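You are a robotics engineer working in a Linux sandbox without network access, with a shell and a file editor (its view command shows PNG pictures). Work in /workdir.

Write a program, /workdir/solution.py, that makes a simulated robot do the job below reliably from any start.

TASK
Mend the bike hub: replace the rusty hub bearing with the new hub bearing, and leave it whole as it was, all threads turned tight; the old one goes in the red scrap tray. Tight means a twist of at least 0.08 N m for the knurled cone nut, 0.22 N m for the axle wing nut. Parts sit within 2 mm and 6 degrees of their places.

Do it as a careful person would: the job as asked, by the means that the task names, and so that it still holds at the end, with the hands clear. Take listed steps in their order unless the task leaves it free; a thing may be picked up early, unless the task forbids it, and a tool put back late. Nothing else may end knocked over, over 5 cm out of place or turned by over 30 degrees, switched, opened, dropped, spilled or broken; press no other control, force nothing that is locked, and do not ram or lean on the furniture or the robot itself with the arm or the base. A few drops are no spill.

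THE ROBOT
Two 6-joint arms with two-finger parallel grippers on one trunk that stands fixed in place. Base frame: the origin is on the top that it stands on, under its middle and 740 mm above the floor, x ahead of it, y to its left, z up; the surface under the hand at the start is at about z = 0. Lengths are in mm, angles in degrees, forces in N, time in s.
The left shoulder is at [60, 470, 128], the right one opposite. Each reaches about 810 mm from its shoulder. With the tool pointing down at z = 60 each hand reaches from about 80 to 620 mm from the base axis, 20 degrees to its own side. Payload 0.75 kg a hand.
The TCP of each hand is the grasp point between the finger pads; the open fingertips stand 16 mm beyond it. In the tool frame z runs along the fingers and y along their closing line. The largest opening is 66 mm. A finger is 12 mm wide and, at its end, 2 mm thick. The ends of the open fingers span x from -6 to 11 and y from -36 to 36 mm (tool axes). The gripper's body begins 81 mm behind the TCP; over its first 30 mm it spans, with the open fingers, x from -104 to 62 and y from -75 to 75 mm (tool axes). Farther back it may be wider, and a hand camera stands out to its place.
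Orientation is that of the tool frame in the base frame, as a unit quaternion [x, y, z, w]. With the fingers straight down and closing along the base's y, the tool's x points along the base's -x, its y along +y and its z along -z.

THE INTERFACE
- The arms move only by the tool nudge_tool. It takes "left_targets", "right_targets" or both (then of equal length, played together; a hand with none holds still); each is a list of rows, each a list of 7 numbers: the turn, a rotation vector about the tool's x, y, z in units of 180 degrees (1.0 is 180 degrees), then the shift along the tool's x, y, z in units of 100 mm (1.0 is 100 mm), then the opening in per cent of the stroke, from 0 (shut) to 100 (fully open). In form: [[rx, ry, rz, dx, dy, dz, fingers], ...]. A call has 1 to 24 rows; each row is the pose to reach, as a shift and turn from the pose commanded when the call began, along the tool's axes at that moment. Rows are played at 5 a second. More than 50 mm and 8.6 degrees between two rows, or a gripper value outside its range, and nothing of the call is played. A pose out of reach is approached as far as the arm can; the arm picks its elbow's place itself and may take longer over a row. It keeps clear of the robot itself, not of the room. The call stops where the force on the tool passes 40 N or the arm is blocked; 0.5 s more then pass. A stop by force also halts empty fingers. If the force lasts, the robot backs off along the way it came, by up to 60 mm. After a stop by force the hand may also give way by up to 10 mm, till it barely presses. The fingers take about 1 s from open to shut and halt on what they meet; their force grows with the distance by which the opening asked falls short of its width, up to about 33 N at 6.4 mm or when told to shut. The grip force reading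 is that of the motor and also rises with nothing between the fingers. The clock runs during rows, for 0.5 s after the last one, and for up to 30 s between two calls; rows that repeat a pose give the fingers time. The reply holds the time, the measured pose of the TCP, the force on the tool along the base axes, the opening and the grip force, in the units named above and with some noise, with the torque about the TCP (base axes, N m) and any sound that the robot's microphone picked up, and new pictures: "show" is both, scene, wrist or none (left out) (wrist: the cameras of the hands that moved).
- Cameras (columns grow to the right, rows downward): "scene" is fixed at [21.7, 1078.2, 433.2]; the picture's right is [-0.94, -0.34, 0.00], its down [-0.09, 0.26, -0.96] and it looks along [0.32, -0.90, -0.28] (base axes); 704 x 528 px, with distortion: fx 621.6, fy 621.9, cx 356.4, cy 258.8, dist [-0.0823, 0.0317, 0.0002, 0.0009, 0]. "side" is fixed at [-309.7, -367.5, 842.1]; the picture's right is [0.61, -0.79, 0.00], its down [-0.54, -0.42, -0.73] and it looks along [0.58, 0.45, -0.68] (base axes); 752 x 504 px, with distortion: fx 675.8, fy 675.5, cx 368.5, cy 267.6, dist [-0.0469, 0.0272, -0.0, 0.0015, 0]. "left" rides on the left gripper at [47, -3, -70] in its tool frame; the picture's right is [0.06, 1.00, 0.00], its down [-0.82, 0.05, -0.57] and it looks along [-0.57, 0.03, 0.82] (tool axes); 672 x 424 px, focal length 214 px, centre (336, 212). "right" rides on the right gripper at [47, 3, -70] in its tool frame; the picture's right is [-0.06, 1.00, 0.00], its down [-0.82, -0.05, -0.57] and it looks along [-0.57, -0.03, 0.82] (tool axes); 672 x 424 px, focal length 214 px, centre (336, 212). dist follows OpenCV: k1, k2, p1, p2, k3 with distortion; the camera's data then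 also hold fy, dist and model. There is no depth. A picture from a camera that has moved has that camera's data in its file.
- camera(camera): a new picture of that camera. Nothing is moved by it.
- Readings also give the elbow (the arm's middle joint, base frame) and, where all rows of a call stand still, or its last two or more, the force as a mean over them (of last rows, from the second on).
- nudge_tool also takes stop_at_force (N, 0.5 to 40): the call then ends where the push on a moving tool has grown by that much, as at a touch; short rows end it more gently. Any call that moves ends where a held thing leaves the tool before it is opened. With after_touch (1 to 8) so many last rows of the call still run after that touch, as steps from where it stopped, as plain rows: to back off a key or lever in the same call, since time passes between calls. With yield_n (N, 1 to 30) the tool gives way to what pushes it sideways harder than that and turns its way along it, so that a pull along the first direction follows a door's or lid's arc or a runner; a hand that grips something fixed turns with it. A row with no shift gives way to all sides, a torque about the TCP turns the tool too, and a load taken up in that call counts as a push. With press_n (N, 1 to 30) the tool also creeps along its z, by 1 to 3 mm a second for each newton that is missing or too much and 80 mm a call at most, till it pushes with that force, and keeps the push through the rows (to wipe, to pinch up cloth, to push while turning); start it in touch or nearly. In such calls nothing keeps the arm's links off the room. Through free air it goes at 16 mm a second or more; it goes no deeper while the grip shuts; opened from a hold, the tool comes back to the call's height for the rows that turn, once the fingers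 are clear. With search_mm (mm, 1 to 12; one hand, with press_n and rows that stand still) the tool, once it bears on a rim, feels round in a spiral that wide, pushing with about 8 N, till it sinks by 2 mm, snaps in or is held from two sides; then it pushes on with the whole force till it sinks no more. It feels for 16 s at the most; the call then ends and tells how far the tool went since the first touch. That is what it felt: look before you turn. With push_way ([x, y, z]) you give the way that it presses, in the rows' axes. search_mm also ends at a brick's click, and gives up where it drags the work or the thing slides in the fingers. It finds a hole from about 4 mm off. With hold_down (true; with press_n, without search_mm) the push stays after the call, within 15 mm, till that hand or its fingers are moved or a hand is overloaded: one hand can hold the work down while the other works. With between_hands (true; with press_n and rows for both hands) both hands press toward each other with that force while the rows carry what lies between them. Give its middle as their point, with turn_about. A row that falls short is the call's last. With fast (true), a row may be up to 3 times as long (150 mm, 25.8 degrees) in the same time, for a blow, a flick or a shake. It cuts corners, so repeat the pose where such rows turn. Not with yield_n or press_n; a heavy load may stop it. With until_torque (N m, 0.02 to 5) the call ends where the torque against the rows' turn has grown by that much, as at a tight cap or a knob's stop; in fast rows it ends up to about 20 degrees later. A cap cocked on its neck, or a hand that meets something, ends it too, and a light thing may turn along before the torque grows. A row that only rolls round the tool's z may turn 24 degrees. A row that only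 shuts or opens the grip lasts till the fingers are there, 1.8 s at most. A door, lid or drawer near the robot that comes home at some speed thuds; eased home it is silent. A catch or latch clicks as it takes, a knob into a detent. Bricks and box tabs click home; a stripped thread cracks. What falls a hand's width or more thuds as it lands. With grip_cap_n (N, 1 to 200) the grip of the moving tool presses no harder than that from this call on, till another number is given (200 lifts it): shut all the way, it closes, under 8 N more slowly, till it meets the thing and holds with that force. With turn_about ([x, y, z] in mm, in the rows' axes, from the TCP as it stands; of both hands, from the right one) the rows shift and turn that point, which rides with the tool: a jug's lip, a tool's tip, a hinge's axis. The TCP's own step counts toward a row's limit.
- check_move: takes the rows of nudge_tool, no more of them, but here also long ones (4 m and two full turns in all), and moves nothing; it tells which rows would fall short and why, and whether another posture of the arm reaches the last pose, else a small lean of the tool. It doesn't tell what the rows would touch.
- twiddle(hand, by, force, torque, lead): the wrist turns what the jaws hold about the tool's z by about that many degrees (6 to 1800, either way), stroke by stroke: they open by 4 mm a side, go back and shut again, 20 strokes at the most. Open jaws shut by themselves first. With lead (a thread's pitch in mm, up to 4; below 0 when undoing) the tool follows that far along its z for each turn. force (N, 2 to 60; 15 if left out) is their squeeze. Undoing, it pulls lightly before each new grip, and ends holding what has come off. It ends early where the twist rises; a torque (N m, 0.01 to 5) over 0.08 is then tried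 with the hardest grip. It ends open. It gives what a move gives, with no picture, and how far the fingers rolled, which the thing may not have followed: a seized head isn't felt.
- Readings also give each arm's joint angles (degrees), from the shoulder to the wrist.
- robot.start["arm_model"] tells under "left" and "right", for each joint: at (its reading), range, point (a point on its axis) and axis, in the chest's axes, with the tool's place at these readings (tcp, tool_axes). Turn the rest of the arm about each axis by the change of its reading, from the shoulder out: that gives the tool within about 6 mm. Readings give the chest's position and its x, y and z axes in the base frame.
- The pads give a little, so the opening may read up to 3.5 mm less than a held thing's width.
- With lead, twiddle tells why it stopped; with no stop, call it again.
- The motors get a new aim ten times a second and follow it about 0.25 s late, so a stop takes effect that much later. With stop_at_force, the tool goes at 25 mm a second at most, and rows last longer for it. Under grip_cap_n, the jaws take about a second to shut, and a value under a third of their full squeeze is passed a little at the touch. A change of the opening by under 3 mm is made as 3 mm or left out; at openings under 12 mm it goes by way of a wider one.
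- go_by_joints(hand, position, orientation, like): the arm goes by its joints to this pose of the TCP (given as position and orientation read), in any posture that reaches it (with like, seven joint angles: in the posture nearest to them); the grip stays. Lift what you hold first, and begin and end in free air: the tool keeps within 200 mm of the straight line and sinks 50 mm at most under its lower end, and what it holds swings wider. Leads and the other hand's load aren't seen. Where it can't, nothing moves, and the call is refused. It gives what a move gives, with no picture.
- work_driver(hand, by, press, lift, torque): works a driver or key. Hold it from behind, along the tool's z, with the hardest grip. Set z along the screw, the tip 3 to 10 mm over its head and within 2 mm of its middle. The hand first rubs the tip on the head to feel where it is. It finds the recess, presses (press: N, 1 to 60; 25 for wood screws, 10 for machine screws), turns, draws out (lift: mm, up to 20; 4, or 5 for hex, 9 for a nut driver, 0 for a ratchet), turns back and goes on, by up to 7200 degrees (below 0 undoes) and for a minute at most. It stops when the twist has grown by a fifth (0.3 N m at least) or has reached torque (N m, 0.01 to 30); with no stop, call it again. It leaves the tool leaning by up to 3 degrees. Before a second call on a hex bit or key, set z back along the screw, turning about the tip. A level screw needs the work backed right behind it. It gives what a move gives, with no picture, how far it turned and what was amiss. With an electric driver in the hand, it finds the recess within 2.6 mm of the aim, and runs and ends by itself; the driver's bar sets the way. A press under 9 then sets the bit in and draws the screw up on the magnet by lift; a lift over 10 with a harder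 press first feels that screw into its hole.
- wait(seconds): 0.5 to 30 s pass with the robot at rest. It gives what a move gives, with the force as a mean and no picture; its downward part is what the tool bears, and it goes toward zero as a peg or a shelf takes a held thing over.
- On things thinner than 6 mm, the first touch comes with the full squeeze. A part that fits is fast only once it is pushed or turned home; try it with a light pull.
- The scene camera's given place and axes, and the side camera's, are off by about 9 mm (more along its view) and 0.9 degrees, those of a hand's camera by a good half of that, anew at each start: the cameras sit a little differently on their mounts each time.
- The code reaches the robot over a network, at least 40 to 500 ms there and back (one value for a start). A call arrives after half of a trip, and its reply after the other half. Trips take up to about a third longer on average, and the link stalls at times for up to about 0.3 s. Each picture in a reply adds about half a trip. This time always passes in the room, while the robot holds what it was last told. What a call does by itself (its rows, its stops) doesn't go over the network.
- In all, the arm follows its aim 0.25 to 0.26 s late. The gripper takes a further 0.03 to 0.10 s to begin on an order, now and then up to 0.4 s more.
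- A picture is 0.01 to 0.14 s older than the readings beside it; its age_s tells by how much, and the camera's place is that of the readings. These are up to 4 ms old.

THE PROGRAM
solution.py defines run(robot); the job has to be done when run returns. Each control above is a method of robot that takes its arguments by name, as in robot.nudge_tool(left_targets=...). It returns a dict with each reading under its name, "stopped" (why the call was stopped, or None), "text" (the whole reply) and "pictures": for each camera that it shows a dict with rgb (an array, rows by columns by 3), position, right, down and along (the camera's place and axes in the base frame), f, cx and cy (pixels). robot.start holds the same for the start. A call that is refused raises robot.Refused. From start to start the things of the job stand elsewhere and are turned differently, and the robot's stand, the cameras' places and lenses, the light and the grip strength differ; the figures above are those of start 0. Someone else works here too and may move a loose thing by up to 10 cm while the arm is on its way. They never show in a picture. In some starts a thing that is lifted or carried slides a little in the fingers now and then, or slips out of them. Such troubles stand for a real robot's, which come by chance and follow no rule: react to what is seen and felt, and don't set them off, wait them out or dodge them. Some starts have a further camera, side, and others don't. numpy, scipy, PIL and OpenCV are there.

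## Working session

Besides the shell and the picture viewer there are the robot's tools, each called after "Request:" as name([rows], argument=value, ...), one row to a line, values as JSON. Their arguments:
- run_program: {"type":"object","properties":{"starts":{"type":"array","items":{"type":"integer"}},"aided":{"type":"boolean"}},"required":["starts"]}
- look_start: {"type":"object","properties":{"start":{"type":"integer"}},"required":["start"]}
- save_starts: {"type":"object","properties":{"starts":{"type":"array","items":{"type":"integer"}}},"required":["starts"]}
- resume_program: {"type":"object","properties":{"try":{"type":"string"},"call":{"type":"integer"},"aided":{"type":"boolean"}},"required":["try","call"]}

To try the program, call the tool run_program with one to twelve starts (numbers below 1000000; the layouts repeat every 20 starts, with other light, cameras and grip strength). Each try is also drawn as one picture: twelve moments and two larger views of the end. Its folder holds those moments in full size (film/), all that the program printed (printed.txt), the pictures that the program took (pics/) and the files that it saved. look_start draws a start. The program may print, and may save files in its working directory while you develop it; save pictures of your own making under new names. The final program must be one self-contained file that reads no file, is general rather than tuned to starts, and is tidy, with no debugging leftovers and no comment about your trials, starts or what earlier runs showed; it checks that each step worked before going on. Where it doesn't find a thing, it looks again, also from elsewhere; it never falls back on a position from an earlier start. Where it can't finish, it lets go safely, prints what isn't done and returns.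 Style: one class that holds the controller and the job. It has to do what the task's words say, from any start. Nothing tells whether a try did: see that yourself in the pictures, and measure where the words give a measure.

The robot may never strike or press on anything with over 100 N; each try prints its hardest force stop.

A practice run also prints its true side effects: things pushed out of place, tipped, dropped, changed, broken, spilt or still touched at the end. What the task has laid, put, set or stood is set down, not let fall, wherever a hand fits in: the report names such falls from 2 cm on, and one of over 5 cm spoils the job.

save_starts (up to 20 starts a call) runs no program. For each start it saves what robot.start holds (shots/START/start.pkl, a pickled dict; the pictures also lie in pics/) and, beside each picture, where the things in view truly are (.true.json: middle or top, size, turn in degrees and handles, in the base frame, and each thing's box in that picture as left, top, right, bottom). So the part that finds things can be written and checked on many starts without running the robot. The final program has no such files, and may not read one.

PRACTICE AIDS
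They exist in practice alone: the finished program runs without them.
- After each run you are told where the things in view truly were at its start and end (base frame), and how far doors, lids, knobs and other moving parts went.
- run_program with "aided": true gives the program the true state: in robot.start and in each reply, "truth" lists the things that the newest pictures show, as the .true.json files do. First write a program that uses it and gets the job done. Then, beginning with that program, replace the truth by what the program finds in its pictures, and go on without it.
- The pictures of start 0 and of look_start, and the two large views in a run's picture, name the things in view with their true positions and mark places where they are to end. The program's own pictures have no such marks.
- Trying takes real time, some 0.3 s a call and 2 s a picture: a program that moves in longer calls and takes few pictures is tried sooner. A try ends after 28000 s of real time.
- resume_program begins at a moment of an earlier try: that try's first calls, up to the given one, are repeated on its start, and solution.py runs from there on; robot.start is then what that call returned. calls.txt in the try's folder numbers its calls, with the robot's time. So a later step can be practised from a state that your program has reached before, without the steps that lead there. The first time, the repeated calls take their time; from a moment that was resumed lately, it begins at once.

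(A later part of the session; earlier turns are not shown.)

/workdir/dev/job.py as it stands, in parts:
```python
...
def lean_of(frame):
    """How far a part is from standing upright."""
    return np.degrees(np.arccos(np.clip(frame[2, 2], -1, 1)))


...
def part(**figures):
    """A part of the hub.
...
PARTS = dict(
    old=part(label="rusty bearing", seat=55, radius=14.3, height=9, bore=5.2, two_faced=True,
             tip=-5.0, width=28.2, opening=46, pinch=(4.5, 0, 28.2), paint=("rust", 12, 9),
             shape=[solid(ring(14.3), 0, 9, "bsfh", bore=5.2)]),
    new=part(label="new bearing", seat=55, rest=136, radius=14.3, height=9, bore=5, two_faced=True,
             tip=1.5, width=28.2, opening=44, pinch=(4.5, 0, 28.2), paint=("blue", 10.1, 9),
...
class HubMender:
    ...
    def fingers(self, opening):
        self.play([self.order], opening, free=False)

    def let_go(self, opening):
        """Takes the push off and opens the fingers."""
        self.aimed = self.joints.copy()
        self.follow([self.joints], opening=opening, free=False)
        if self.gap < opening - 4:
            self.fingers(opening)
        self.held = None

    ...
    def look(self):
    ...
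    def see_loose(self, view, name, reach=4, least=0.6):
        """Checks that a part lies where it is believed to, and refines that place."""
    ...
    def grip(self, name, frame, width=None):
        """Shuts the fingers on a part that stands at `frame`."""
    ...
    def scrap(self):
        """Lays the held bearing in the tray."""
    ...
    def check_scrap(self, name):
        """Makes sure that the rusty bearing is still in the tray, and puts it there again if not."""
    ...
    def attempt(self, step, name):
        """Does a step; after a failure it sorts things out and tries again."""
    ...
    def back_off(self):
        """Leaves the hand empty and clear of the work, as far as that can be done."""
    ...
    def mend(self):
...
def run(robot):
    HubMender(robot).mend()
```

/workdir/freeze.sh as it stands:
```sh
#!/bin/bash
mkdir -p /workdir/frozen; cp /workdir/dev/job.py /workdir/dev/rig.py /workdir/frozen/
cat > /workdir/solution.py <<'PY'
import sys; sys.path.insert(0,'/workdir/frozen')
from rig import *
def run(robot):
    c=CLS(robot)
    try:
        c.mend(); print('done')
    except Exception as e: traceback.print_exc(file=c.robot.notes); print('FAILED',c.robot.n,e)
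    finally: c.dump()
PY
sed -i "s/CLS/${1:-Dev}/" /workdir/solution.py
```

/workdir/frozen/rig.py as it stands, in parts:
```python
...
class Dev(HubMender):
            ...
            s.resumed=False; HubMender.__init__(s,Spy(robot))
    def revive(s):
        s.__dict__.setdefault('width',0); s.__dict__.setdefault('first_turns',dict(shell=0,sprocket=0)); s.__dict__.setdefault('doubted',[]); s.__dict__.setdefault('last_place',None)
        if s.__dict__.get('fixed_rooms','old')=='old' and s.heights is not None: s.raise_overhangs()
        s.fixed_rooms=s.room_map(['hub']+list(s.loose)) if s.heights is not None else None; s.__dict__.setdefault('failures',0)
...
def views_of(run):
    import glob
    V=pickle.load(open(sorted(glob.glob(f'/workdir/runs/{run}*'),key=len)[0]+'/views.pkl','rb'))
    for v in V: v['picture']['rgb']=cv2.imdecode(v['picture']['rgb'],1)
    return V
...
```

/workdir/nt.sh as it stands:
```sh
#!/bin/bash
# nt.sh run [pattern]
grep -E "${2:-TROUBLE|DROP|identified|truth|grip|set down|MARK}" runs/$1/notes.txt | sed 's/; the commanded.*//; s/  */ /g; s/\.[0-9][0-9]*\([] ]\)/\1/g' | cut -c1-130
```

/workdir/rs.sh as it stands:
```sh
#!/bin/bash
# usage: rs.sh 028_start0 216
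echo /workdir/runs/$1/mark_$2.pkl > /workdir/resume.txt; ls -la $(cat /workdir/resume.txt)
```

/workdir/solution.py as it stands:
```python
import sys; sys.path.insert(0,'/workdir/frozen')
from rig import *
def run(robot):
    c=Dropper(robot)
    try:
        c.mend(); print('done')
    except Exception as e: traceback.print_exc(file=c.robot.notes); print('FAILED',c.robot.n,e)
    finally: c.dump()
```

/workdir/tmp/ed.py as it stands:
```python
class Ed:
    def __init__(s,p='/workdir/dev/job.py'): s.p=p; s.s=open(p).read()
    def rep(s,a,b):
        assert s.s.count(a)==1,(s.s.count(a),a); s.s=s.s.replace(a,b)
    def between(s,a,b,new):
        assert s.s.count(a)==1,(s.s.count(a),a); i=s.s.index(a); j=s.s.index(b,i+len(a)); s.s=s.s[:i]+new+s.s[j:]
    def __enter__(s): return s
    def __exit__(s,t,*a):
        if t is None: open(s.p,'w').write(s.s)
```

```bash
cd /workdir; cat show.py | head -30; python3 - <<'E'
import sys; sys.path.insert(0,'/workdir/dev')
from rig import *
V=views_of('047_start200'); print([v['n'] for v in V if 350<v['n']<410 or 670<v['n']<750])
E
./nt.sh 047_start205 'TROUBLE|DROP|identified|grip ' | head -80
```

```text
import sys; sys.path.insert(0,'/workdir/dev')
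from rig import *; from tools import sheet
V=views_of(sys.argv[1]); print([v['n'] for v in V])
sel=sys.argv[2] if len(sys.argv)>2 else 'all'
if '-' in sel: a,b=map(int,sel.split('-')); V=[v for v in V if a<=v['n']<=b]
elif sel!='all': V=[v for v in V if v['n'] in [int(a) for a in sel.split(',')]]
sc=float(sys.argv[3]) if len(sys.argv)>3 else 2
box=(0,0,672,424) if len(sys.argv)>4 and sys.argv[4]=='full' else tuple(int(a) for a in sys.argv[4].split(',')) if len(sys.argv)>4 else (216,20,456,280)
sheet([overlay(v['picture']['rgb'],[] if len(sys.argv)>5 else v['drawn'],sc,box) for v in V],'tmp/a.png',max(1,min(len(V),int(1950/((box[2]-box[0])*sc)))),labels=[v['n'] for v in V])
[357, 359, 362, 364, 366, 369, 371, 373, 376, 378, 382, 386, 388, 390, 393, 397, 401, 403, 405, 673, 677, 680, 685, 688, 697, 699, 701, 703, 705, 707, 711, 715, 718, 720, 725, 729, 733, 735, 739, 743, 747, 749]
[92] DROP wing [ 4 -0 -8] [261 204 183 ]
[94] TROUBLE wing dropped for practice
[115] identified wing [279 227 14] 34 0 0.28
[145] TROUBLE wing the wing nut is out of reach
[161] identified wing [477 256. 9 ] 0 0 0.43
[161] grip wing rough -120 44 44 5.89
[164] TROUBLE wing the wing nut is not where it was
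[181] identified wing [ 0 -86 7] 98 0 -0.25
[188] identified wing [472 256 9 ] 0 0 0.45
[188] grip wing rough -120 44 44 7.17
[191] TROUBLE wing the wing nut is not where it was
[200] identified wing [476 261 7] 98 0 0.44
[200] grip wing rough -120 44 141 2.04
[203] TROUBLE wing the wing nut is not where it was
[212] identified wing [442 258 9] 0 0 0.57
[212] grip wing rough 45 46 46 12.27
[232] grip spacer -60 0 131.57
[242] DROP spacer [ 0 6 -6] [258 211 186]
[244] TROUBLE spacer dropped for practice
[266] identified spacer [256 356 10] 90 0 0.55
[266] grip spacer usual 96 44 46 30.37
[327] DROP cone [ 3 -1 -11] [262 202 174]
[329] TROUBLE cone dropped for practice
[351] identified cone [383 183 6] 0 0 0.81
[351] grip cone usual -120 0 0 5.53
[371] grip sprocket -60 0 122.97
[381] DROP sprocket [ 2. -1 -10] [260 203 174]
[383] TROUBLE sprocket dropped for practice
[403] identified sprocket [261 202 129] 19 0 0.36
[403] grip sprocket usual 43 19 0 71.41
[421] grip shell -30 0 123.48
[431] DROP shell [-2 1 -7] [255 205 179 ]
[433] TROUBLE shell dropped for practice
[437] grip shell 29 0 103.74
[458] grip old -90 38 37.97
[471] grip old -75 38 76.45
[483] grip old -75 38 77.13
[494] DROP old [-0 -5 -1] [258 197 187]
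[496] TROUBLE old dropped for practice
[518] identified old [271 69 4] 0 0 0.79
[520] grip old usual 15 0 0 13.32
[539] grip new usual -120 0 0 20.98
[550] DROP new on the way [174 151 169]
[552] TROUBLE new dropped for practice
[569] identified new [166 155 4] 0 0 0.75
[569] grip new usual 60 0 0 24.64
[592] grip shell usual -149 0 0 15.22
[595] TROUBLE shell the hub shell is not where it was
[607] identified shell [440 304 35 ] 0 0 0.67
[607] grip shell usual 30 46 46 5.77
[620] DROP shell on the way [177 126 116]
[622] TROUBLE shell dropped for practice
[642] identified shell [128 127 28 ] 90 0 0.25
[677] grip shell turning -177 45 45 19.74
[715] identified shell [148 140 35] 0 0 0.76
[716] grip shell usual 121 0 0 35.69
[720] TROUBLE shell a pose is out of reach
[737] identified shell [149 140 35] 0 0 0.74
[738] grip shell usual -118 0 0 53.83
[765] grip sprocket usual -90 0 0 40.96
[778] DROP sprocket on the way [107 167 196]
[780] TROUBLE sprocket dropped for practice
[803] identified sprocket [ 91 146. 6. ] 180 0 0.42
[804] grip sprocket turning 45 45 135 7.02
[807] TROUBLE sprocket the sprocket is not where it was
[837] identified sprocket [ 91 146 6. ] 180 0 0.42
[837] identified sprocket [425 369 23] 36 0 0.28
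[838] grip sprocket turning 45 45 135 7.02
[841] TROUBLE sprocket the sprocket is not where it was
[871] identified sprocket [ 91 145 6. ] 180 0 0.42
[918] identified sprocket [266 229 24] 125 0 0.13
[919] grip sprocket turning 45 45 135 7.02
[922] TROUBLE sprocket the sprocket is not where it was
[952] identified sprocket [ 91 145 6. ] 180 0 0.42
[985] grip sprocket turning 45 45 135 7.02
[988] TROUBLE sprocket the sprocket is not where it was
[1003] identified sprocket [444 381 23] 36 0 0.51
[1018] identified sprocket [ 91 145 6. ] 180 0 0.43
[1019] grip sprocket turning 17 45 80 11.38
[1025] TROUBLE sprocket the sprocket is not where it was
```

```bash
cd /workdir; python3 show.py 047_start200 357,359,362,369,371,373,405,677,703 0.96 full nodots >/dev/null
```

```text
(no output)
```

View /workdir/tmp/a.png

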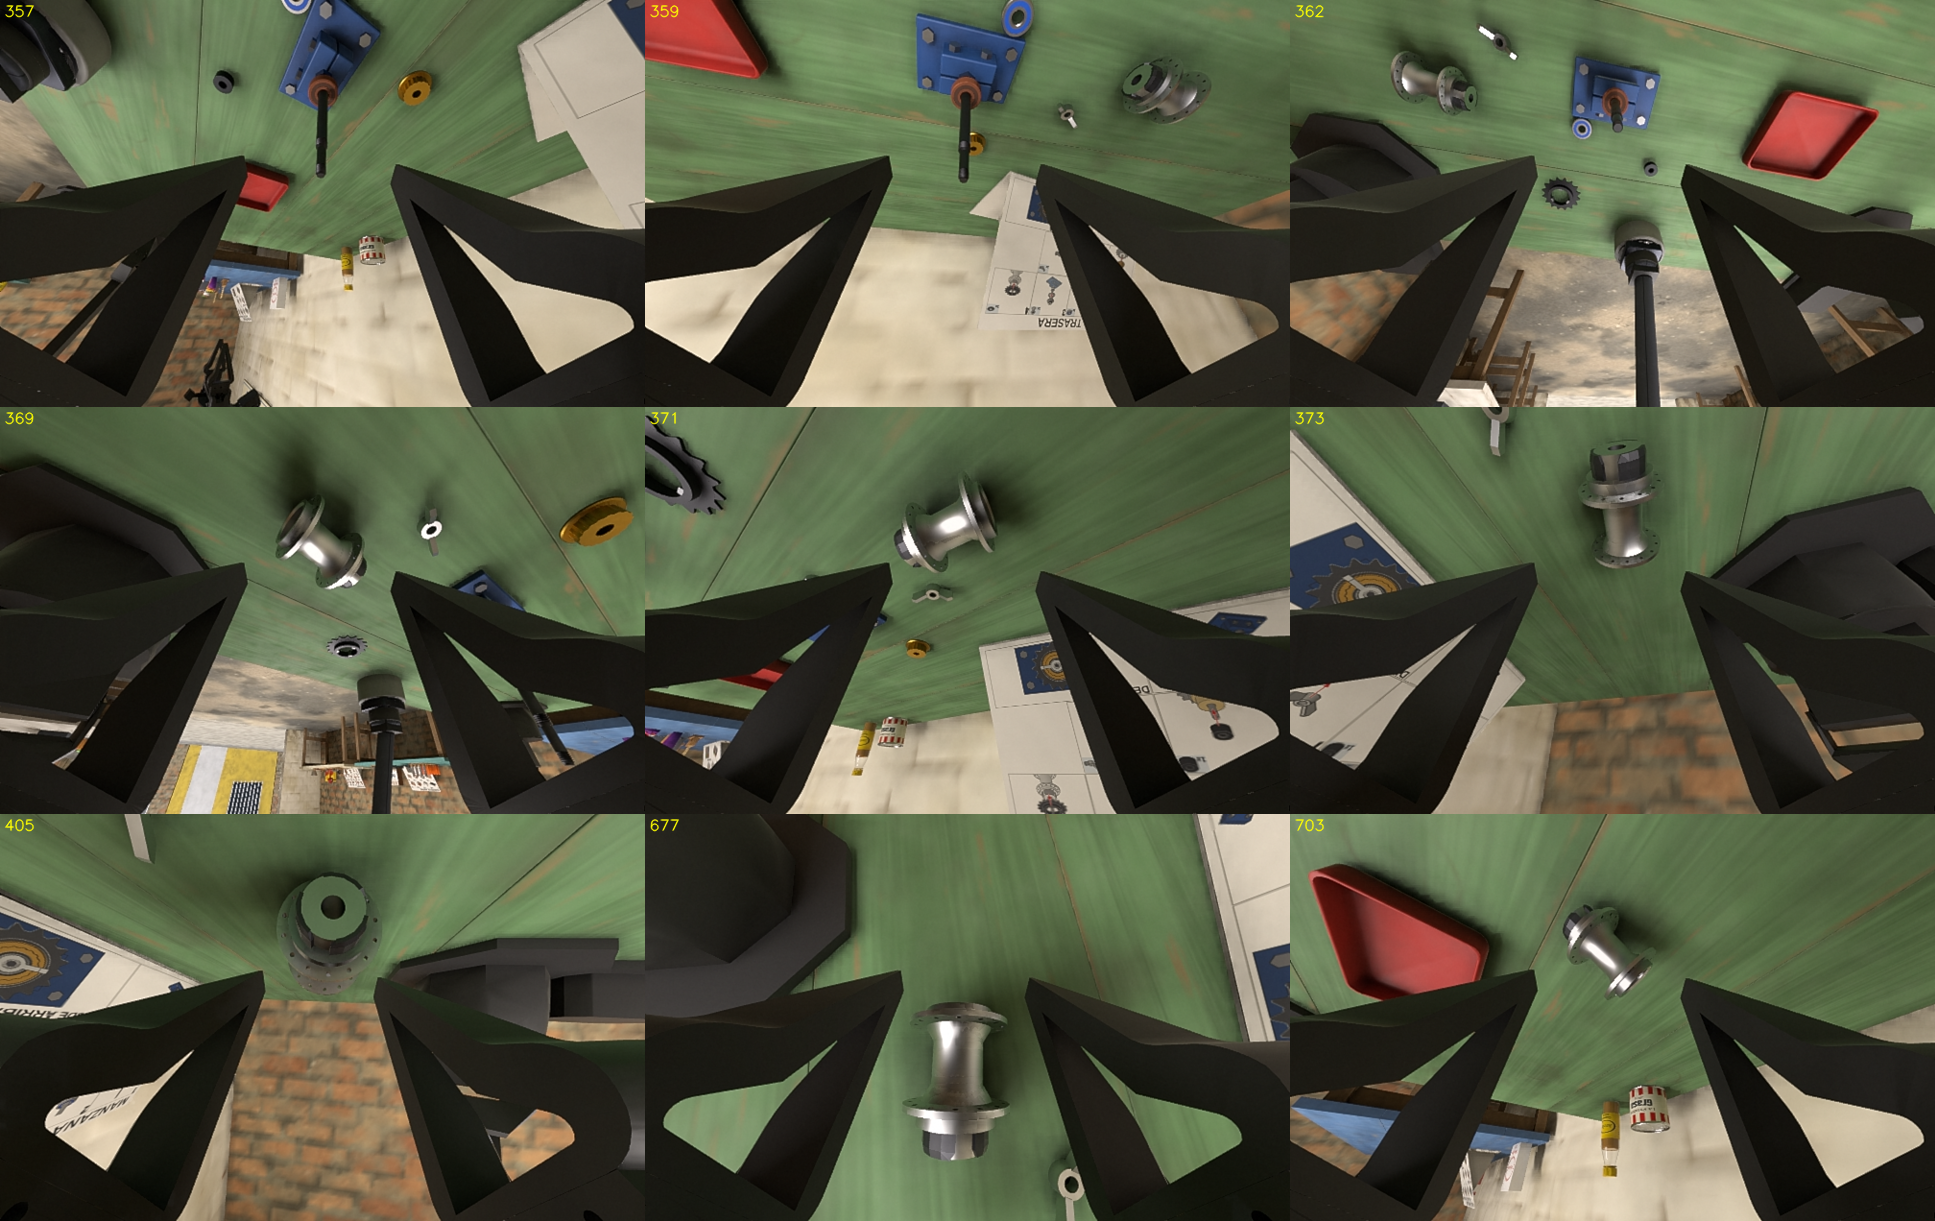

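```bash
cd /workdir; awk -F'[][]' '$2>=674 && $2<=697' runs/047_start200/notes.txt | grep -v -E "calibrate|truth" | sed 's/  */ /g' | cut -c1-170; sed -n '681,695p' runs/047_start200/trace.txt | cut -c1-190; grep MARK runs/047_start200/notes.txt | sed -n '9,12p'; grep MARK runs/047_start205/notes.txt | tail -8 | head -4;  python3 show.py 047_start200 680,685,688,697 0.96 full nodots >/dev/null; cp tmp/a.png tmp/b.png; python3 - <<'E'
import sys; sys.path.insert(0,'/workdir/dev')
from rig import *
V=views_of('047_start205'); print([v['n'] for v in V if 150<v['n']<215 or 795<v['n']<812 or 1015<v['n']<1030])
E
```

```text
[674] grip shell turning -100.00 50.00 40.00 23.03
[694] set down shell [364.04 18.96 7.38] 0.43 [-7.2, 7.8, 0.5]
[697] match shell [371.5 17.38 0.38] -70.92 [-0.55 -0.01 0.38 0.14 -0.04 1.46] 0.16 0.46
681 nudge_tool t=1601.0 w=1740 {'left_targets': 1} p=[229.1, 335.5, 25.2] F=[-3.7, 6.6, 3.8] M=[0.22, 0.11, 0.13] gap=55.9,0.0 q=[62.7, 16.3, 0.0, 127.6, -26.9, 79.9, -21.2] []
682 nudge_tool t=1602.2 w=1741 {'left_targets': 1} p=[232.9, 333.5, 25.4] F=[-3.4, 4.1, 2.1] M=[0.15, 0.07, 0.05] gap=56.2,0.1 q=[62.1, 16.5, 0.0, 126.9, -26.9, 79.9, -21.5] []
683 nudge_tool t=1603.9 w=1744 {'left_targets': 1} p=[233.1, 333.3, 25.4] F=[-1.6, 1.8, 0.2] M=[0.21, 0.12, 0.14] gap=53.0,33.2 q=[62.1, 16.5, 0.0, 126.8, -26.9, 79.9, -21.5] []
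684 nudge_tool t=1605.9 w=1746 {'left_targets': 6} p=[232.2, 334.1, 52.4] F=[0.6, 1.5, -10.8] M=[-0.21, -0.07, -0.13] gap=53.0,33.0 q=[62.2, 12.1, 0.0, 126.1, -26.5, 84.7, -23.6] []
685 nudge_tool t=1606.9 w=1748 {'left_targets': 1, 'show': 'wrist'} p=[232.3, 333.8, 52.6] F=[1.0, 0.1, -10.0] M=[-0.23, -0.1, -0.14] gap=53.0,32.7 q=[62.2, 12.1, 0.0, 126.1, -26.5, 84.7, -2
686 nudge_tool t=1613.1 w=1758 {'left_targets': 24} p=[375.8, 17.5, 80.6] F=[13.6, -11.9, -0.5] M=[0.07, 0.26, -0.13] gap=53.0,32.9 q=[42.1, 51.9, 0.0, 44.2, 38.3, 94.8, -107.7] []
687 nudge_tool t=1614.3 w=1760 {'left_targets': 2} p=[377.5, 16.4, 65.6] F=[2.9, -2.1, 3.1] M=[0.06, 0.28, -0.14] gap=53.0,33.1 q=[42.1, 52.3, 0.0, 46.3, 38.2, 92.1, -109.7] []
688 nudge_tool t=1615.3 w=1762 {'left_targets': 1, 'show': 'wrist'} p=[377.4, 16.5, 65.2] F=[2.5, -1.4, 2.8] M=[0.1, 0.29, -0.16] gap=53.0,32.7 q=[42.1, 52.3, 0.0, 46.3, 38.2, 92.1, -109.7] 
689 nudge_tool t=1617.2 w=1764 {'left_targets': 4} p=[378.1, 15.6, 32.8] F=[3.3, -2.6, 1.7] M=[0.15, 0.18, -0.16] gap=53.0,33.0 q=[42.2, 53.9, 0.0, 49.4, 38.1, 87.8, -112.2] []
690 nudge_tool t=1618.2 w=1765 {'left_targets': 1} p=[375.2, 17.9, 23.6] F=[8.7, -8.5, -1.0] M=[0.23, 0.07, -0.23] gap=53.0,32.9 q=[42.2, 54.0, 0.0, 51.1, 38.2, 86.8, -112.7] []
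691 nudge_tool t=1619.2 w=1767 {'left_targets': 1} p=[374.3, 17.7, 26.0] F=[-10.3, 9.7, -4.4] M=[-0.02, -0.32, 0.15] gap=53.0,32.8 q=[42.2, 54.0, 0.0, 50.9, 38.5, 87.3, -112.0] []
692 nudge_tool t=1620.6 w=1768 {'left_targets': 3} p=[377.1, 15.6, 26.9] F=[-15.8, 14.4, 0.1] M=[0.16, 0.2, -0.18] gap=53.0,32.8 q=[42.2, 54.2, 0.0, 50.2, 38.4, 87.0, -112.9] []
693 nudge_tool t=1621.8 w=1769 {'left_targets': 2} p=[377.4, 15.6, 23.4] F=[-10.9, 8.9, 0.3] M=[-0.11, -0.31, 0.15] gap=53.0,32.9 q=[42.2, 54.4, 0.0, 50.4, 38.4, 86.6, -113.4] []
694 nudge_tool t=1623.0 w=1771 {'left_targets': 2} p=[376.9, 16.0, 21.0] F=[-7.2, 7.8, 0.5] M=[0.1, -0.07, 0.04] gap=53.0,32.6 q=[42.2, 54.7, 0.0, 50.4, 38.4, 86.6, -113.4] []
695 nudge_tool t=1624.2 w=1772 {'left_targets': 2} p=[376.9, 16.0, 21.0] F=[-6.7, 5.8, -4.7] M=[-0.15, 0.01, 0.09] gap=53.0,14.0 q=[42.2, 54.7, 0.0, 50.4, 38.4, 86.6, -113.4] []
[340] MARK remove shell 340 t 711.50 wall 809 cpu 36
[403] MARK remove shell 403 t 863.90 wall 979 cpu 53
[454] MARK remove shell 454 t 1011.20 wall 1131 cpu 69
[509] MARK remove shell 509 t 1162.00 wall 1284 cpu 85
[737] MARK install shell 737 t 1476.70 wall 1720 cpu 122
[764] MARK install sprocket 764 t 1515.60 wall 1791 cpu 124
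[803] MARK install sprocket 803 t 1577.30 wall 1853 cpu 128
[837] MARK install sprocket 837 t 1634.30 wall 1911 cpu 134
[151, 153, 155, 157, 159, 161, 164, 169, 172, 177, 181, 186, 188, 191, 196, 198, 200, 203, 208, 210, 212, 214, 798, 803, 807, 1018, 1023, 1025, 1029]
```

View /workdir/tmp/b.png

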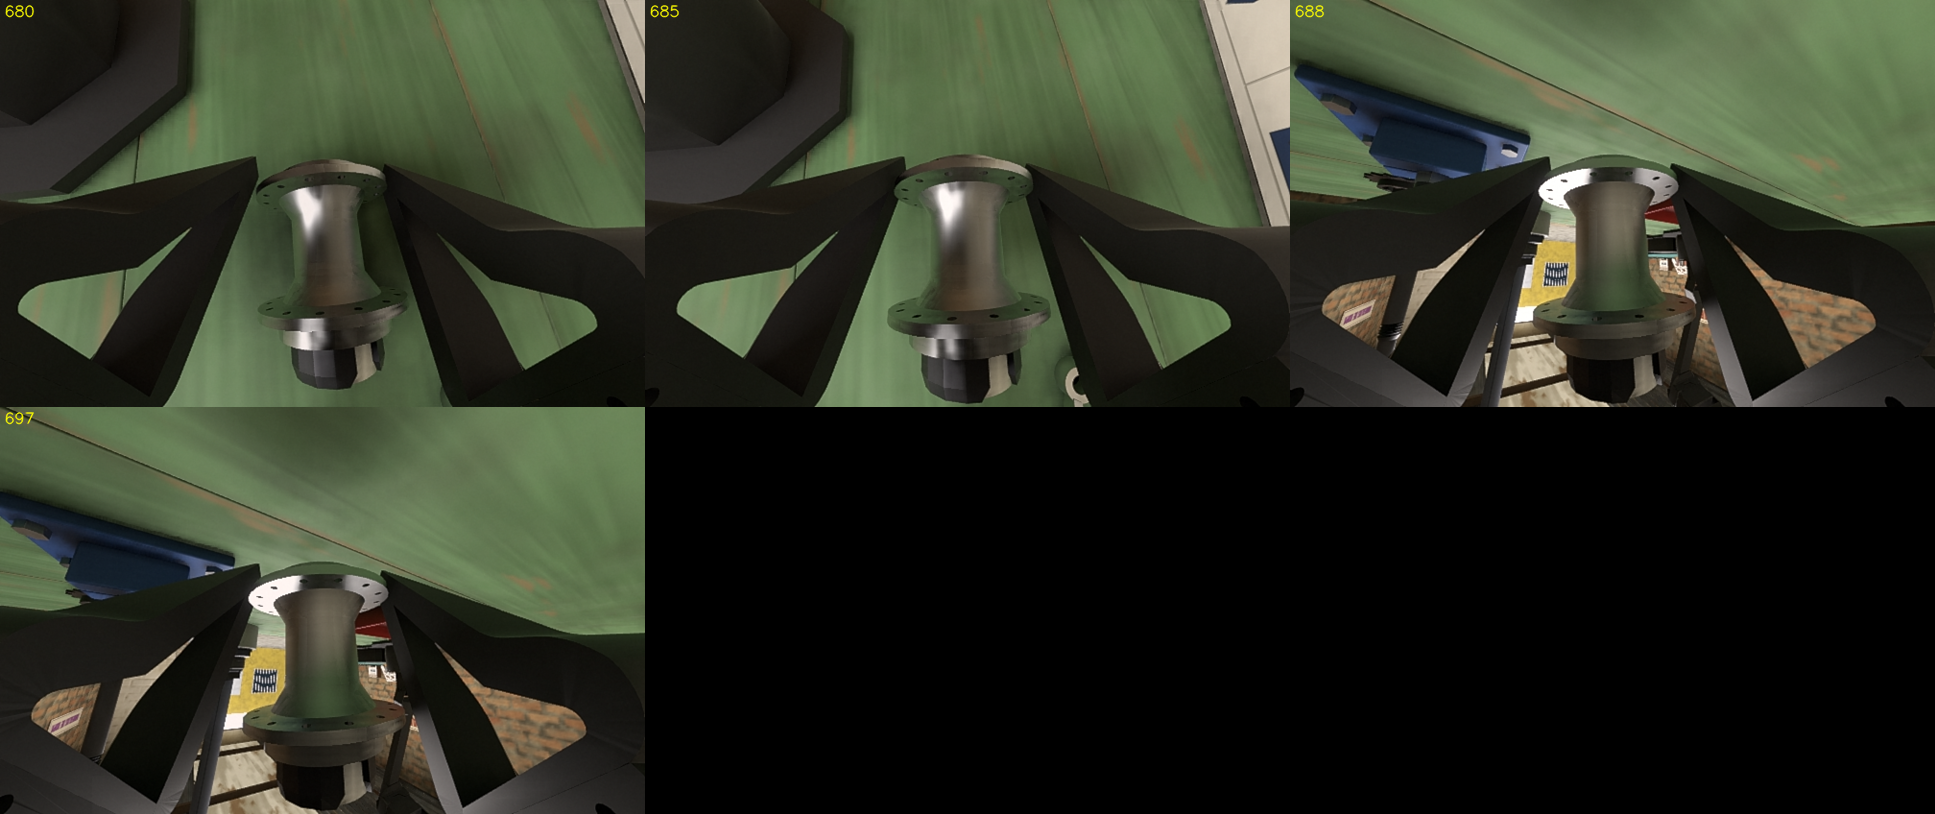

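```bash
cd /workdir; python3 show.py 047_start205 161,164,191,203,212,214,803,807,1025 0.96 full nodots >/dev/null;  awk -F'[][]' '($2>=161 && $2<=164) || ($2>=716 && $2<=720)' runs/047_start205/notes.txt | grep -v -E "calibrate" | sed 's/  */ /g' | cut -c1-170; sed -n '717,720p' runs/047_start205/trace.txt | cut -c1-200
```

```text
[161] lay wing [475.86 253.91 8.12] [0.43 0.42 0.33 0.36 0.38] 24.00 -4.07
[161] match wing [472.63 253.22 -0.04] 140.06 [ 0.51 -0.09 -0.04 0. 0.03 0.98] 0.43 1.00
[161] match wing [480.6 250.65 0.32] 140.06 [ 0.53 -1.31 0.32 0.01 0.02 0.98] 0.17 1.00
[161] edges [0.43 0.17] [0. 0.] [ 0. 0. 0. 7.98 -2.56 0.36]
[161] identified wing [477.83 256. 9.5 ] 0.00 0.27 0.43
[161] truth [446.0, 250.0, 10.0] tilt 0 yaw -152.00
[161] MARK remove wing 161 t 326.20 wall 351 cpu 35
[161] grip wing rough -120.00 44.00 44.00 5.89
[161] truth [446.0, 250.0, 10.0] tilt 0 yaw -152.00
[164] match wing [472.09 253.01 0.02] 159.15 [-0.17 -0.38 0.02 0. -0. 0.07] 0.41 1.00
[164] TROUBLE wing the wing nut is not where it was
[164] truth [446.0, 250.0, 10.0] tilt 0 yaw -152.00
[716] grip shell usual 121.42 0.00 0.00 35.69
[716] truth [148.0, 138.0, 36.0] tilt 0 yaw -60.00
[720] match shell [148.05 140.83 -0.78] -7.25 [-0. 0.32 0.11 -0.09 0.07 0.33] 0.87 1.00
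[720] TROUBLE shell a pose is out of reach
[720] truth [148.0, 138.0, 36.0] tilt 0 yaw -60.00
717 check_move {'stopped': None, 'text': 'every row is in reach', 'every row is in reach': '', 'truth': [{'name': 'new hub bearing', 'centre': [260.0, 200.0, 139.0], 'size': [29.0, 29.0, 9.0], 'yaw': 
718 nudge_tool t=1432.0 w=1671 {'left_targets': 24} p=[133.4, 131.6, 216.9] F=[1.9, -11.2, 2.8] M=[0.25, 0.0, 0.02] gap=49.5,0.1 q=[78.9, -1.4, 0.0, 93.9, -2.0, 89.2, -38.4] []
719 nudge_tool t=1436.7 w=1675 {'left_targets': 21} p=[139.6, 135.5, 118.2] F=[0.8, -1.0, 4.8] M=[0.21, 0.18, 0.02] gap=49.5,0.1 q=[74.9, -0.1, 0.0, 111.8, 3.2, 66.7, -161.1] []
720 nudge_tool t=1437.5 w=1676 {'left_targets': 1, 'show': 'wrist'} p=[139.6, 135.6, 118.0] F=[0.9, -0.6, 4.1] M=[0.21, 0.17, -0.03] gap=49.5,0.0 q=[74.9, -0.1, 0.0, 111.8, 3.2, 66.7, -161.1] []
```

View /workdir/tmp/a.png

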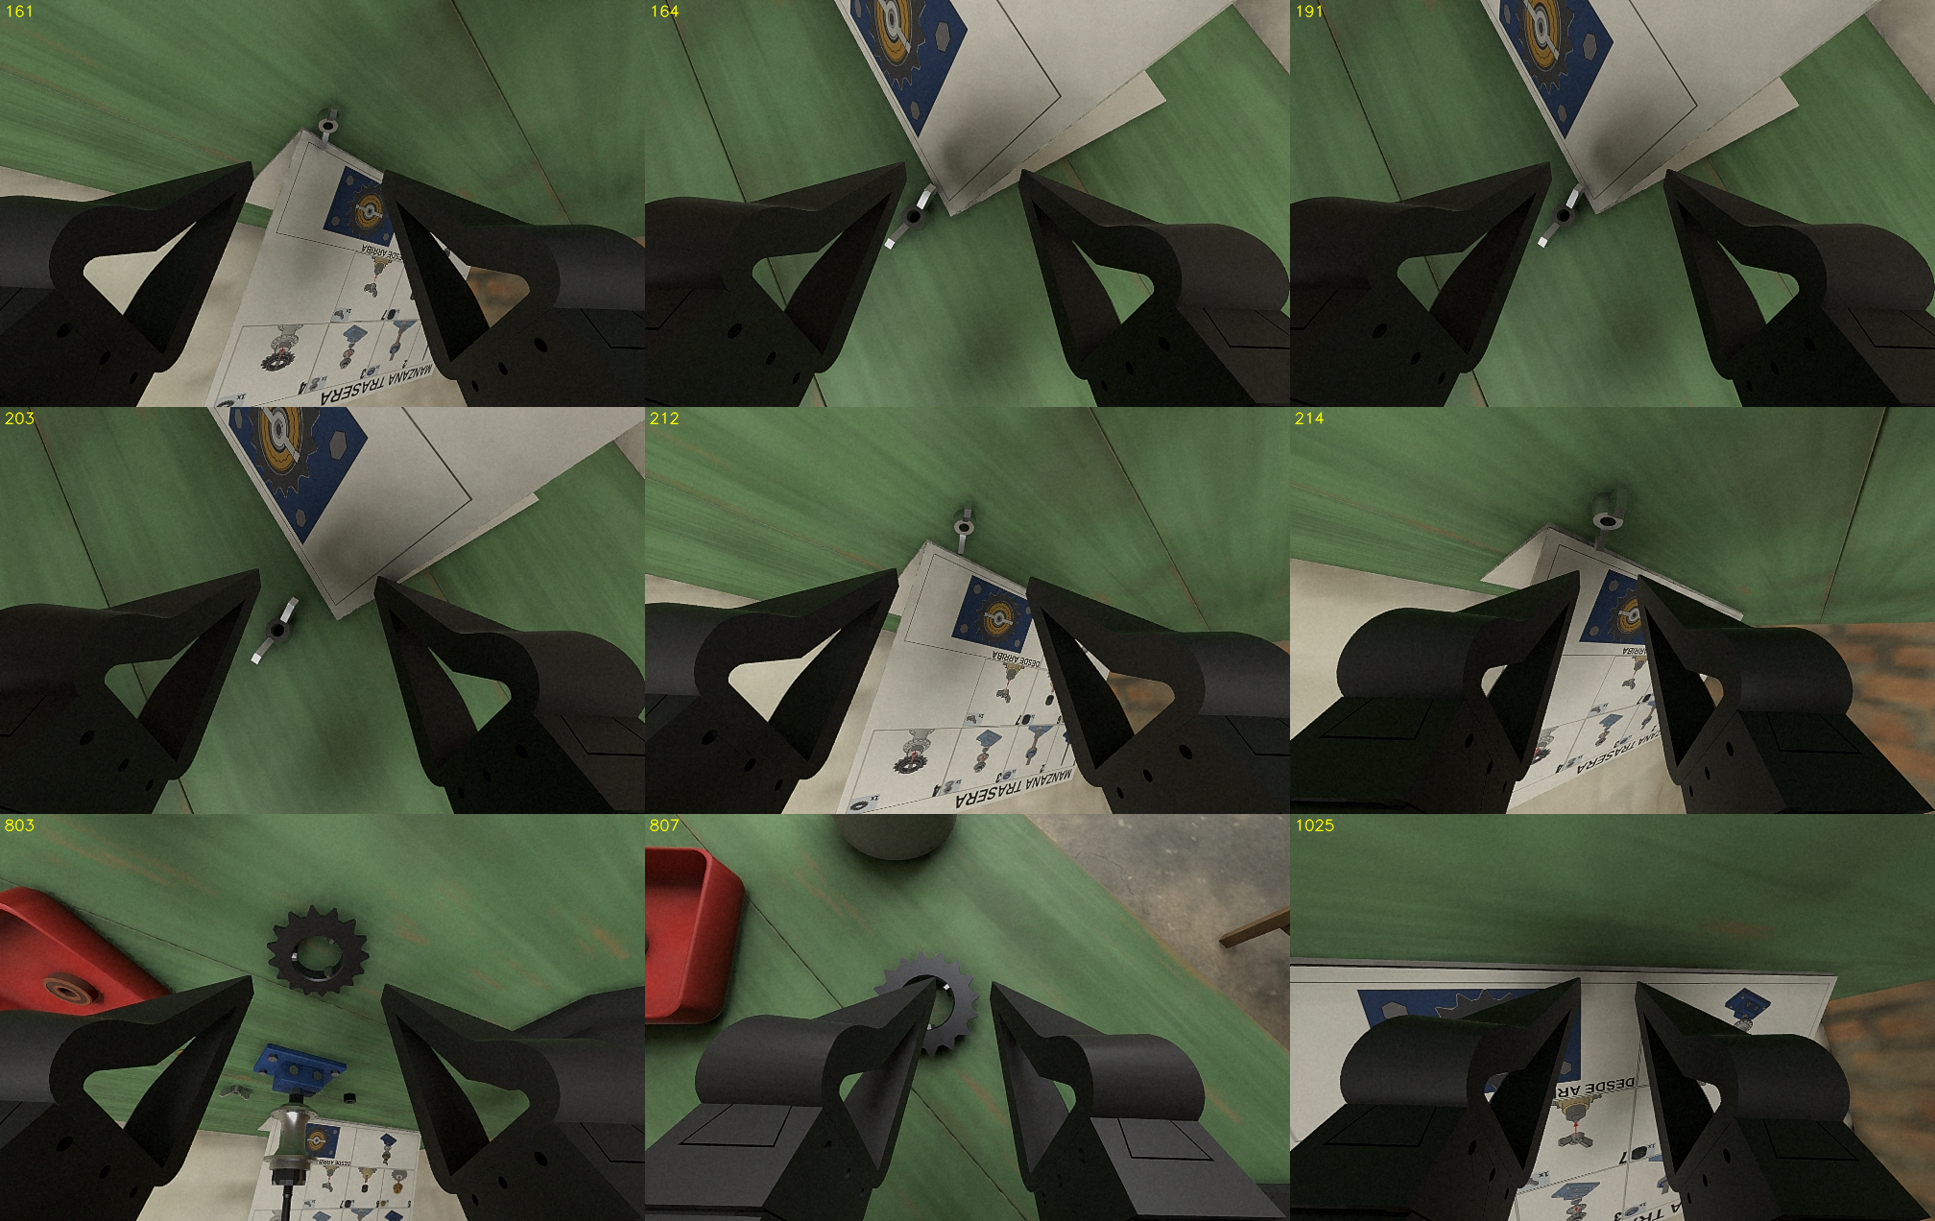

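```bash
cd /workdir; cat > tmp/e17.py <<'E'
import sys; sys.path.insert(0,'/workdir/tmp')
from ed import Ed
with Ed() as e:
    e.rep('''            if not self.see_loose(self.look(), name, reach):
                raise RuntimeError(f"the {this.label} is not where it was")
''','''            if not self.see_loose(self.look(), name, reach) and lean_of(first) < 0.1:
                raise RuntimeError(f"the {this.label} is not where it was")
''')
    e.rep('''        """Takes a loose part, wherever it lies by now. Tells whether it is sure to sit in the usual grip."""
''','''        """Takes a loose part. Tells whether it is sure to sit in the usual grip.

        A standing part has to be seen again on the way down. One that lies askew has just been measured from
        several sides, which a single view can refine but not refute.
        """
''')
    e.rep('''        """Takes the push off and opens the fingers."""
        self.aimed = self.joints.copy()
''','''        """Takes the push off and opens the fingers, at least till they are clear of what they hold."""
        opening = min(max(opening, self.gap + 12 * (self.opening == 0)), 66)
        self.aimed = self.joints.copy()
''')
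    e.rep("self.let_go(PARTS[name].opening if slant < 50 else min(self.gap + 14, 66))","self.let_go(PARTS[name].opening if slant < 50 else 0)")
    e.rep("self.let_go(max(PARTS[name].opening, self.gap) if self.gap > 3 else 20)","self.let_go(PARTS[name].opening if self.gap > 3 else 20)")
    e.rep("lambda: self.let_go(max(self.gap, 50))","lambda: self.let_go(50)")
    e.rep("pinch=(1, 0, 40)","pinch=(6.5, 0, 53)")
    e.rep("opening=width + min(0.4 * width, 16), cost=8)","opening=min(1.4 * width, width + 16, 66), cost=8)")
E
python3 tmp/e17.py; ./freeze.sh Dropper; ./rs.sh 047_start200 403
```

```text
-rw-r--r-- 1 agent agent 102650 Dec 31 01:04 /workdir/runs/047_start200/mark_403.pkl
```

Request:
resume_program(try="047_start200", call=403, aided=true)

```text
start 200: the program ran to its end; ended at 2660 s after 803 calls; force stops 0; side effects: bh rusty on the floor; bh rusty was dropped, not set down; picture: runs/048_start200/film.png
truly, at the start (base frame, mm): new hub bearing middle [209.0, 139.0, 5.0], turned 115.0 degrees; flanged hub shell middle [260.0, 100.0, 93.0], turned -90.0 degrees; three-lug sprocket middle [260.0, 100.0, 123.0], turned -90.0 degrees; axle spacer middle [260.0, 100.0, 150.0], turned -90.0 degrees; knurled cone nut middle [260.0, 100.0, 137.0], turned -90.0 degrees; axle wing nut middle [260.0, 100.0, 166.0], turned -90.0 degrees; scrap top [255.0, -190.0, 4.0], turned -90.0 degrees; red scrap tray middle [255.0, -190.0, 13.0], turned -90.0 degrees; bike hub leaflet middle [571.0, 400.0, 133.0], turned -104.0 degrees
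truly, at the end (base frame, mm): new hub bearing middle [209.0, 139.0, 5.0], turned 115.0 degrees; flanged hub shell middle [371.0, 19.0, 36.0], turned 135.0 degrees; three-lug sprocket middle [84.0, 165.0, 6.0], turned -120.0 degrees; axle spacer middle [143.0, 80.0, 6.0], turned 123.0 degrees; knurled cone nut middle [373.0, 132.0, 8.0], turned 79.0 degrees; axle wing nut middle [291.0, 244.0, 10.0], turned -120.0 degrees; scrap top [255.0, -190.0, 4.0], turned -90.0 degrees; red scrap tray middle [255.0, -190.0, 13.0], turned -90.0 degrees
resumed at 403 863.9 863.9
Gave up, as the rusty bearing was not found. Not done: remove rusty bearing, install new bearing, install hub shell, install sprocket, install cone nut, install spacer, install wing nut, check scrap rusty bearing.
done
```

```bash
cd /workdir; ./nt.sh 048_start200 'TROUBLE|DROP|identified|grip |set down' | head -24; cat > tmp/e18.py <<'E'
import sys; sys.path.insert(0,'/workdir/tmp')
from ed import Ed
with Ed() as e:
    e.between('    def mend(self):','def run(robot):','''    def mend(self):
        """Works through the steps. A rusty bearing that is lost on its way to the tray does not hold up the rest."""
        while self.steps:
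            step, name = self.steps[0]
            try:
                self.attempt(getattr(self, step), name)
            except (RuntimeError, self.robot.Refused) as trouble:
                self.back_off()
                if (step, name) != ("remove", "old") or name in self.stack:
                    undone = [f"{step} the {PARTS[name].label if name else 'table'}" for step, name in self.steps]
                    print(f"Gave up, as {trouble}. Not done: {', '.join(undone)}.")
                    return
            self.steps.pop(0)
        self.back_off()
        print("The hub is mended, both nuts are tight and the rusty bearing is in the tray.")


''')
    e.rep('("check_scrap", "old")','("discard", "old")')
    e.rep('def check_scrap(self, name):','def discard(self, name):')
    e.rep('''    def scrap(self):
        """Lays the held bearing in the tray."""''','''    def lay_in_tray(self):
        """Lays the held bearing in the tray."""''')
    e.rep('            self.scrap()\n','            self.lay_in_tray()\n')
E
python3 tmp/e18.py; ./freeze.sh Dropper; ./rs.sh 047_start205 803
```

```text
[403] grip shell turning -98 51 40 28.08
[419] set down shell [362 18 0 ] 0 [2.6, -2.2, 2]
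[424] grip old -30 38 59.19
[436] grip old -90 38 75.55
[449] grip old -90 38 95.17
[461] DROP old [ 5 -2 -10] [256 96 176]
[463] TROUBLE old dropped for practice
[491] identified old [155 19 4 ] 0 0 0.04
[538] identified old [155 19 4 ] 0 0 0.03
[553] identified old [137 81 14 ] 90 0 0.09
[563] identified old [342 30 14 ] 90 0 0.08
[563] TROUBLE old the rusty bearing was not found
[590] identified old [137 81 14 ] 90 0 0.11
[605] identified old [156 19 4 ] 0 0 0.04
[654] identified old [156 20 4 ] 0 0 0.04
[654] TROUBLE old the rusty bearing was not found
[683] identified old [156 19 4 ] 0 0 0.04
[698] identified old [136 82 14 ] 90 0 0.10
[751] identified old [155 19 4 ] 0 0 0.03
[766] identified old [136 82 14 ] 90 0 0.10
[766] TROUBLE old the rusty bearing was not found
[795] identified old [155 20 4 ] 0 0 0.03
[809] identified old [136 82 14 ] 90 0 0.10
[855] identified old [135 83 14 ] 90 0 0.09
-rw-r--r-- 1 agent agent 102743 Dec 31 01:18 /workdir/runs/047_start205/mark_803.pkl
```

```bash
cd /workdir; python3 - <<'E'
import re
s=open('dev/rig.py').read()
if 'check_scrap' not in s:
    s=s.replace("    def revive(s):\n","    def revive(s):\n        if 'steps' in s.__dict__: s.steps=[('discard' if a=='check_scrap' else a,b) for a,b in s.steps]\n")
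    open('dev/rig.py','w').write(s)
E
./freeze.sh Dropper; cat resume.txt
```

```text
/workdir/runs/047_start205/mark_803.pkl
```

Request:
resume_program(try="047_start205", call=803, aided=true)

```text
start 205: the program ran to its end; ended at 2191 s after 525 calls; force stops 0; side effects: bh sprocket was dropped, not set down; bh shell was dropped, not set down; bh cone was dropped, not set down; picture: runs/049_start205/film.png
truly, at the start (base frame, mm): new hub bearing middle [176.0, 149.0, 5.0], turned -136.0 degrees; flanged hub shell middle [260.0, 200.0, 93.0], turned -90.0 degrees; three-lug sprocket middle [260.0, 200.0, 123.0], turned -90.0 degrees; axle spacer middle [260.0, 200.0, 150.0], turned -90.0 degrees; knurled cone nut middle [260.0, 200.0, 137.0], turned -90.0 degrees; axle wing nut middle [260.0, 200.0, 166.0], turned -90.0 degrees; scrap top [212.0, -24.0, 4.0], turned -42.0 degrees; bike hub leaflet middle [560.0, 450.0, 133.0], turned -90.0 degrees
truly, at the end (base frame, mm): new hub bearing middle [260.0, 200.0, 60.0], turned -152.0 degrees; flanged hub shell middle [260.0, 200.0, 93.0], turned -105.0 degrees; three-lug sprocket middle [253.0, 201.0, 130.0], turned -15.0 degrees; axle spacer middle [324.0, 324.0, 6.0], turned -91.0 degrees; knurled cone nut middle [307.0, 70.0, 8.0], turned 112.0 degrees; axle wing nut middle [385.0, 139.0, 10.0], turned 99.0 degrees; rusty hub bearing middle [213.0, -22.0, 9.0], turned -86.0 degrees; scrap top [212.0, -24.0, 4.0], turned -42.0 degrees; red scrap tray middle [212.0, -24.0, 13.0], turned -42.0 degrees; bike hub leaflet middle [570.0, 452.0, 133.0], turned -87.0 degrees
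resumed at 803 1577.3 1577.3
Gave up, as the sprocket does not go on. Not done: install the sprocket, install the cone nut, install the spacer, install the wing nut, discard the rusty bearing.
done
```

```bash
cd /workdir; grep -E "TROUBLE|identified|grip |set down|match (sprocket|shell)|truth|aimed" runs/049_start205/notes.txt | sed 's/  */ /g; s/\[[-0-9. ]*\] \([01]\.[0-9]* [01]\.[0-9]*\)$/\1/' | cut -c1-110 | head -70; echo; grep -E "match shell|grip shell|seat shell" runs/047_start205/notes.txt | sed 's/  */ /g; s/\[[-0-9. ]*\] \([01]\.[0-9]* [01]\.[0-9]*\)$/\1/' | tail -14
```

```text
[804] grip sprocket turning 45.00 45.00 135.00 7.02
[804] truth [51.0, 176.0, 37.0] tilt 0 yaw -121.00
[840] set down sprocket [ 95.1 192.44 30.22] 71.78 [-1.5, 5.4, 11.1]
[840] truth [97.0, 199.0, 69.0] tilt 75 yaw -98.00
[844] match sprocket [ 97.12 184.9 -0.6 ] 56.25 0.12 0.21
[863] match sprocket [121.97 157.54 0.37] 21.37 0.83 1.00
[863] match sprocket [120.87 158.2 1.02] 21.47 0.83 1.00
[863] match sprocket [120.54 157.07 0.55] 21.29 0.95 1.00
[863] identified sprocket [120.54 157.07 6.55] 0.00 0.52 0.56
[863] truth [121.0, 156.0, 6.0] tilt 0 yaw -70.00
[864] grip sprocket usual -83.71 0.00 0.00 37.08
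[864] truth [121.0, 156.0, 6.0] tilt 0 yaw -70.00
[868] match sprocket [120.98 157.86 0.92] 21.45 0.87 1.00
[870] match sprocket [120.82 157.74 0.61] 21.37 0.86 1.00
[880] aimed [-0.42 0.41] 130.50 0.10
[926] TROUBLE sprocket the sprocket does not go on
[926] truth [259.0, 201.0, 138.0] tilt 0 yaw -136.00
[934] aimed [ 0.4 -0.18] 132.93 0.19
[976] TROUBLE sprocket the sprocket does not go on
[976] truth [260.0, 199.0, 139.0] tilt 0 yaw -136.00
[986] aimed [-0.42 0.1 ] 130.31 0.34
[1034] TROUBLE sprocket the sprocket does not go on
[1034] truth [261.0, 200.0, 140.0] tilt 0 yaw 104.00
[1045] aimed [-0.04 -0.8 ] 131.99 0.37
[1089] TROUBLE sprocket the sprocket does not go on
[1089] truth [260.0, 202.0, 139.0] tilt 0 yaw -136.00
[1097] aimed [0.33 0.43] 130.59 0.02
[1140] TROUBLE sprocket the sprocket does not go on
[1140] truth [261.0, 199.0, 141.0] tilt 0 yaw -16.00
[1148] aimed [0.26 0.06] 130.85 0.15
[1193] TROUBLE sprocket the sprocket does not go on
[1193] truth [261.0, 200.0, 139.0] tilt 0 yaw 104.00
[1203] aimed [-0.37 -0.13] 131.95 0.03
[1248] TROUBLE sprocket the sprocket does not go on
[1248] truth [260.0, 201.0, 140.0] tilt 0 yaw -136.00
[1256] set down sprocket [116.76 173.82 0.12] 0.30 [-1.3, 6.0, 10.9]
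[1256] truth [116.0, 170.0, 45.0] tilt 1 yaw -93.00
[1259] match sprocket [112.64 174.6 0.88] -3.42 0.88 1.00
[1259] grip sprocket usual -93.42 0.00 0.00 39.95
[1259] truth [112.0, 173.0, 6.0] tilt 0 yaw -95.00
[1261] match sprocket [112.45 174.99 0.98] -3.48 0.91 1.00
[1263] match sprocket [112.18 174.89 0.54] -3.64 0.85 1.00
[1274] aimed [ 0.06 -0.55] 131.03 0.08
[1326] TROUBLE sprocket the sprocket does not go on
[1326] truth [261.0, 200.0, 139.0] tilt 0 yaw -16.00

[699] match shell [153.39 140.19 -0.55] -151.23 0.30 1.00
[715] match shell [148.28 140.67 -0.54] 31.09 0.90 1.00
[715] match shell [148.54 140.64 -0.12] 31.01 0.89 1.00
[715] match shell [148.69 140.93 -0.89] 31.42 0.91 1.00
[716] grip shell usual 121.42 0.00 0.00 35.69
[720] match shell [148.05 140.83 -0.78] -7.25 0.87 1.00
[737] match shell [148.13 140.49 -0.71] 30.80 0.87 1.00
[737] match shell [148.49 140.67 -0.08] 31.30 0.89 1.00
[737] match shell [149.06 140.97 -0.85] 31.40 0.91 1.00
[738] grip shell usual -118.60 0.00 0.00 53.83
[742] match shell [148.46 140.48 -0.61] 31.70 0.80 1.00
[745] match shell [148.35 140.41 -0.77] 30.88 0.88 1.00
[764] match shell [259.48 204.34 56.8 ] -44.91 0.82 1.00
[764] seat shell 56.80
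```

```bash
cd /workdir; python3 show.py 047_start205 720,742,745,764 4 276,40,396,200 >/dev/null; cp tmp/a.png tmp/b.png; python3 show.py 047_start205 720,742,745,764 4 276,40,396,200 nodots >/dev/null; python3 -c "
import cv2,numpy as np
a=cv2.imread('tmp/a.png');b=cv2.imread('tmp/b.png'); a=(255*(a/255.)**0.6).astype('uint8'); cv2.imwrite('tmp/a.png',np.vstack([a,b]))"
```

```text
(no output)
```

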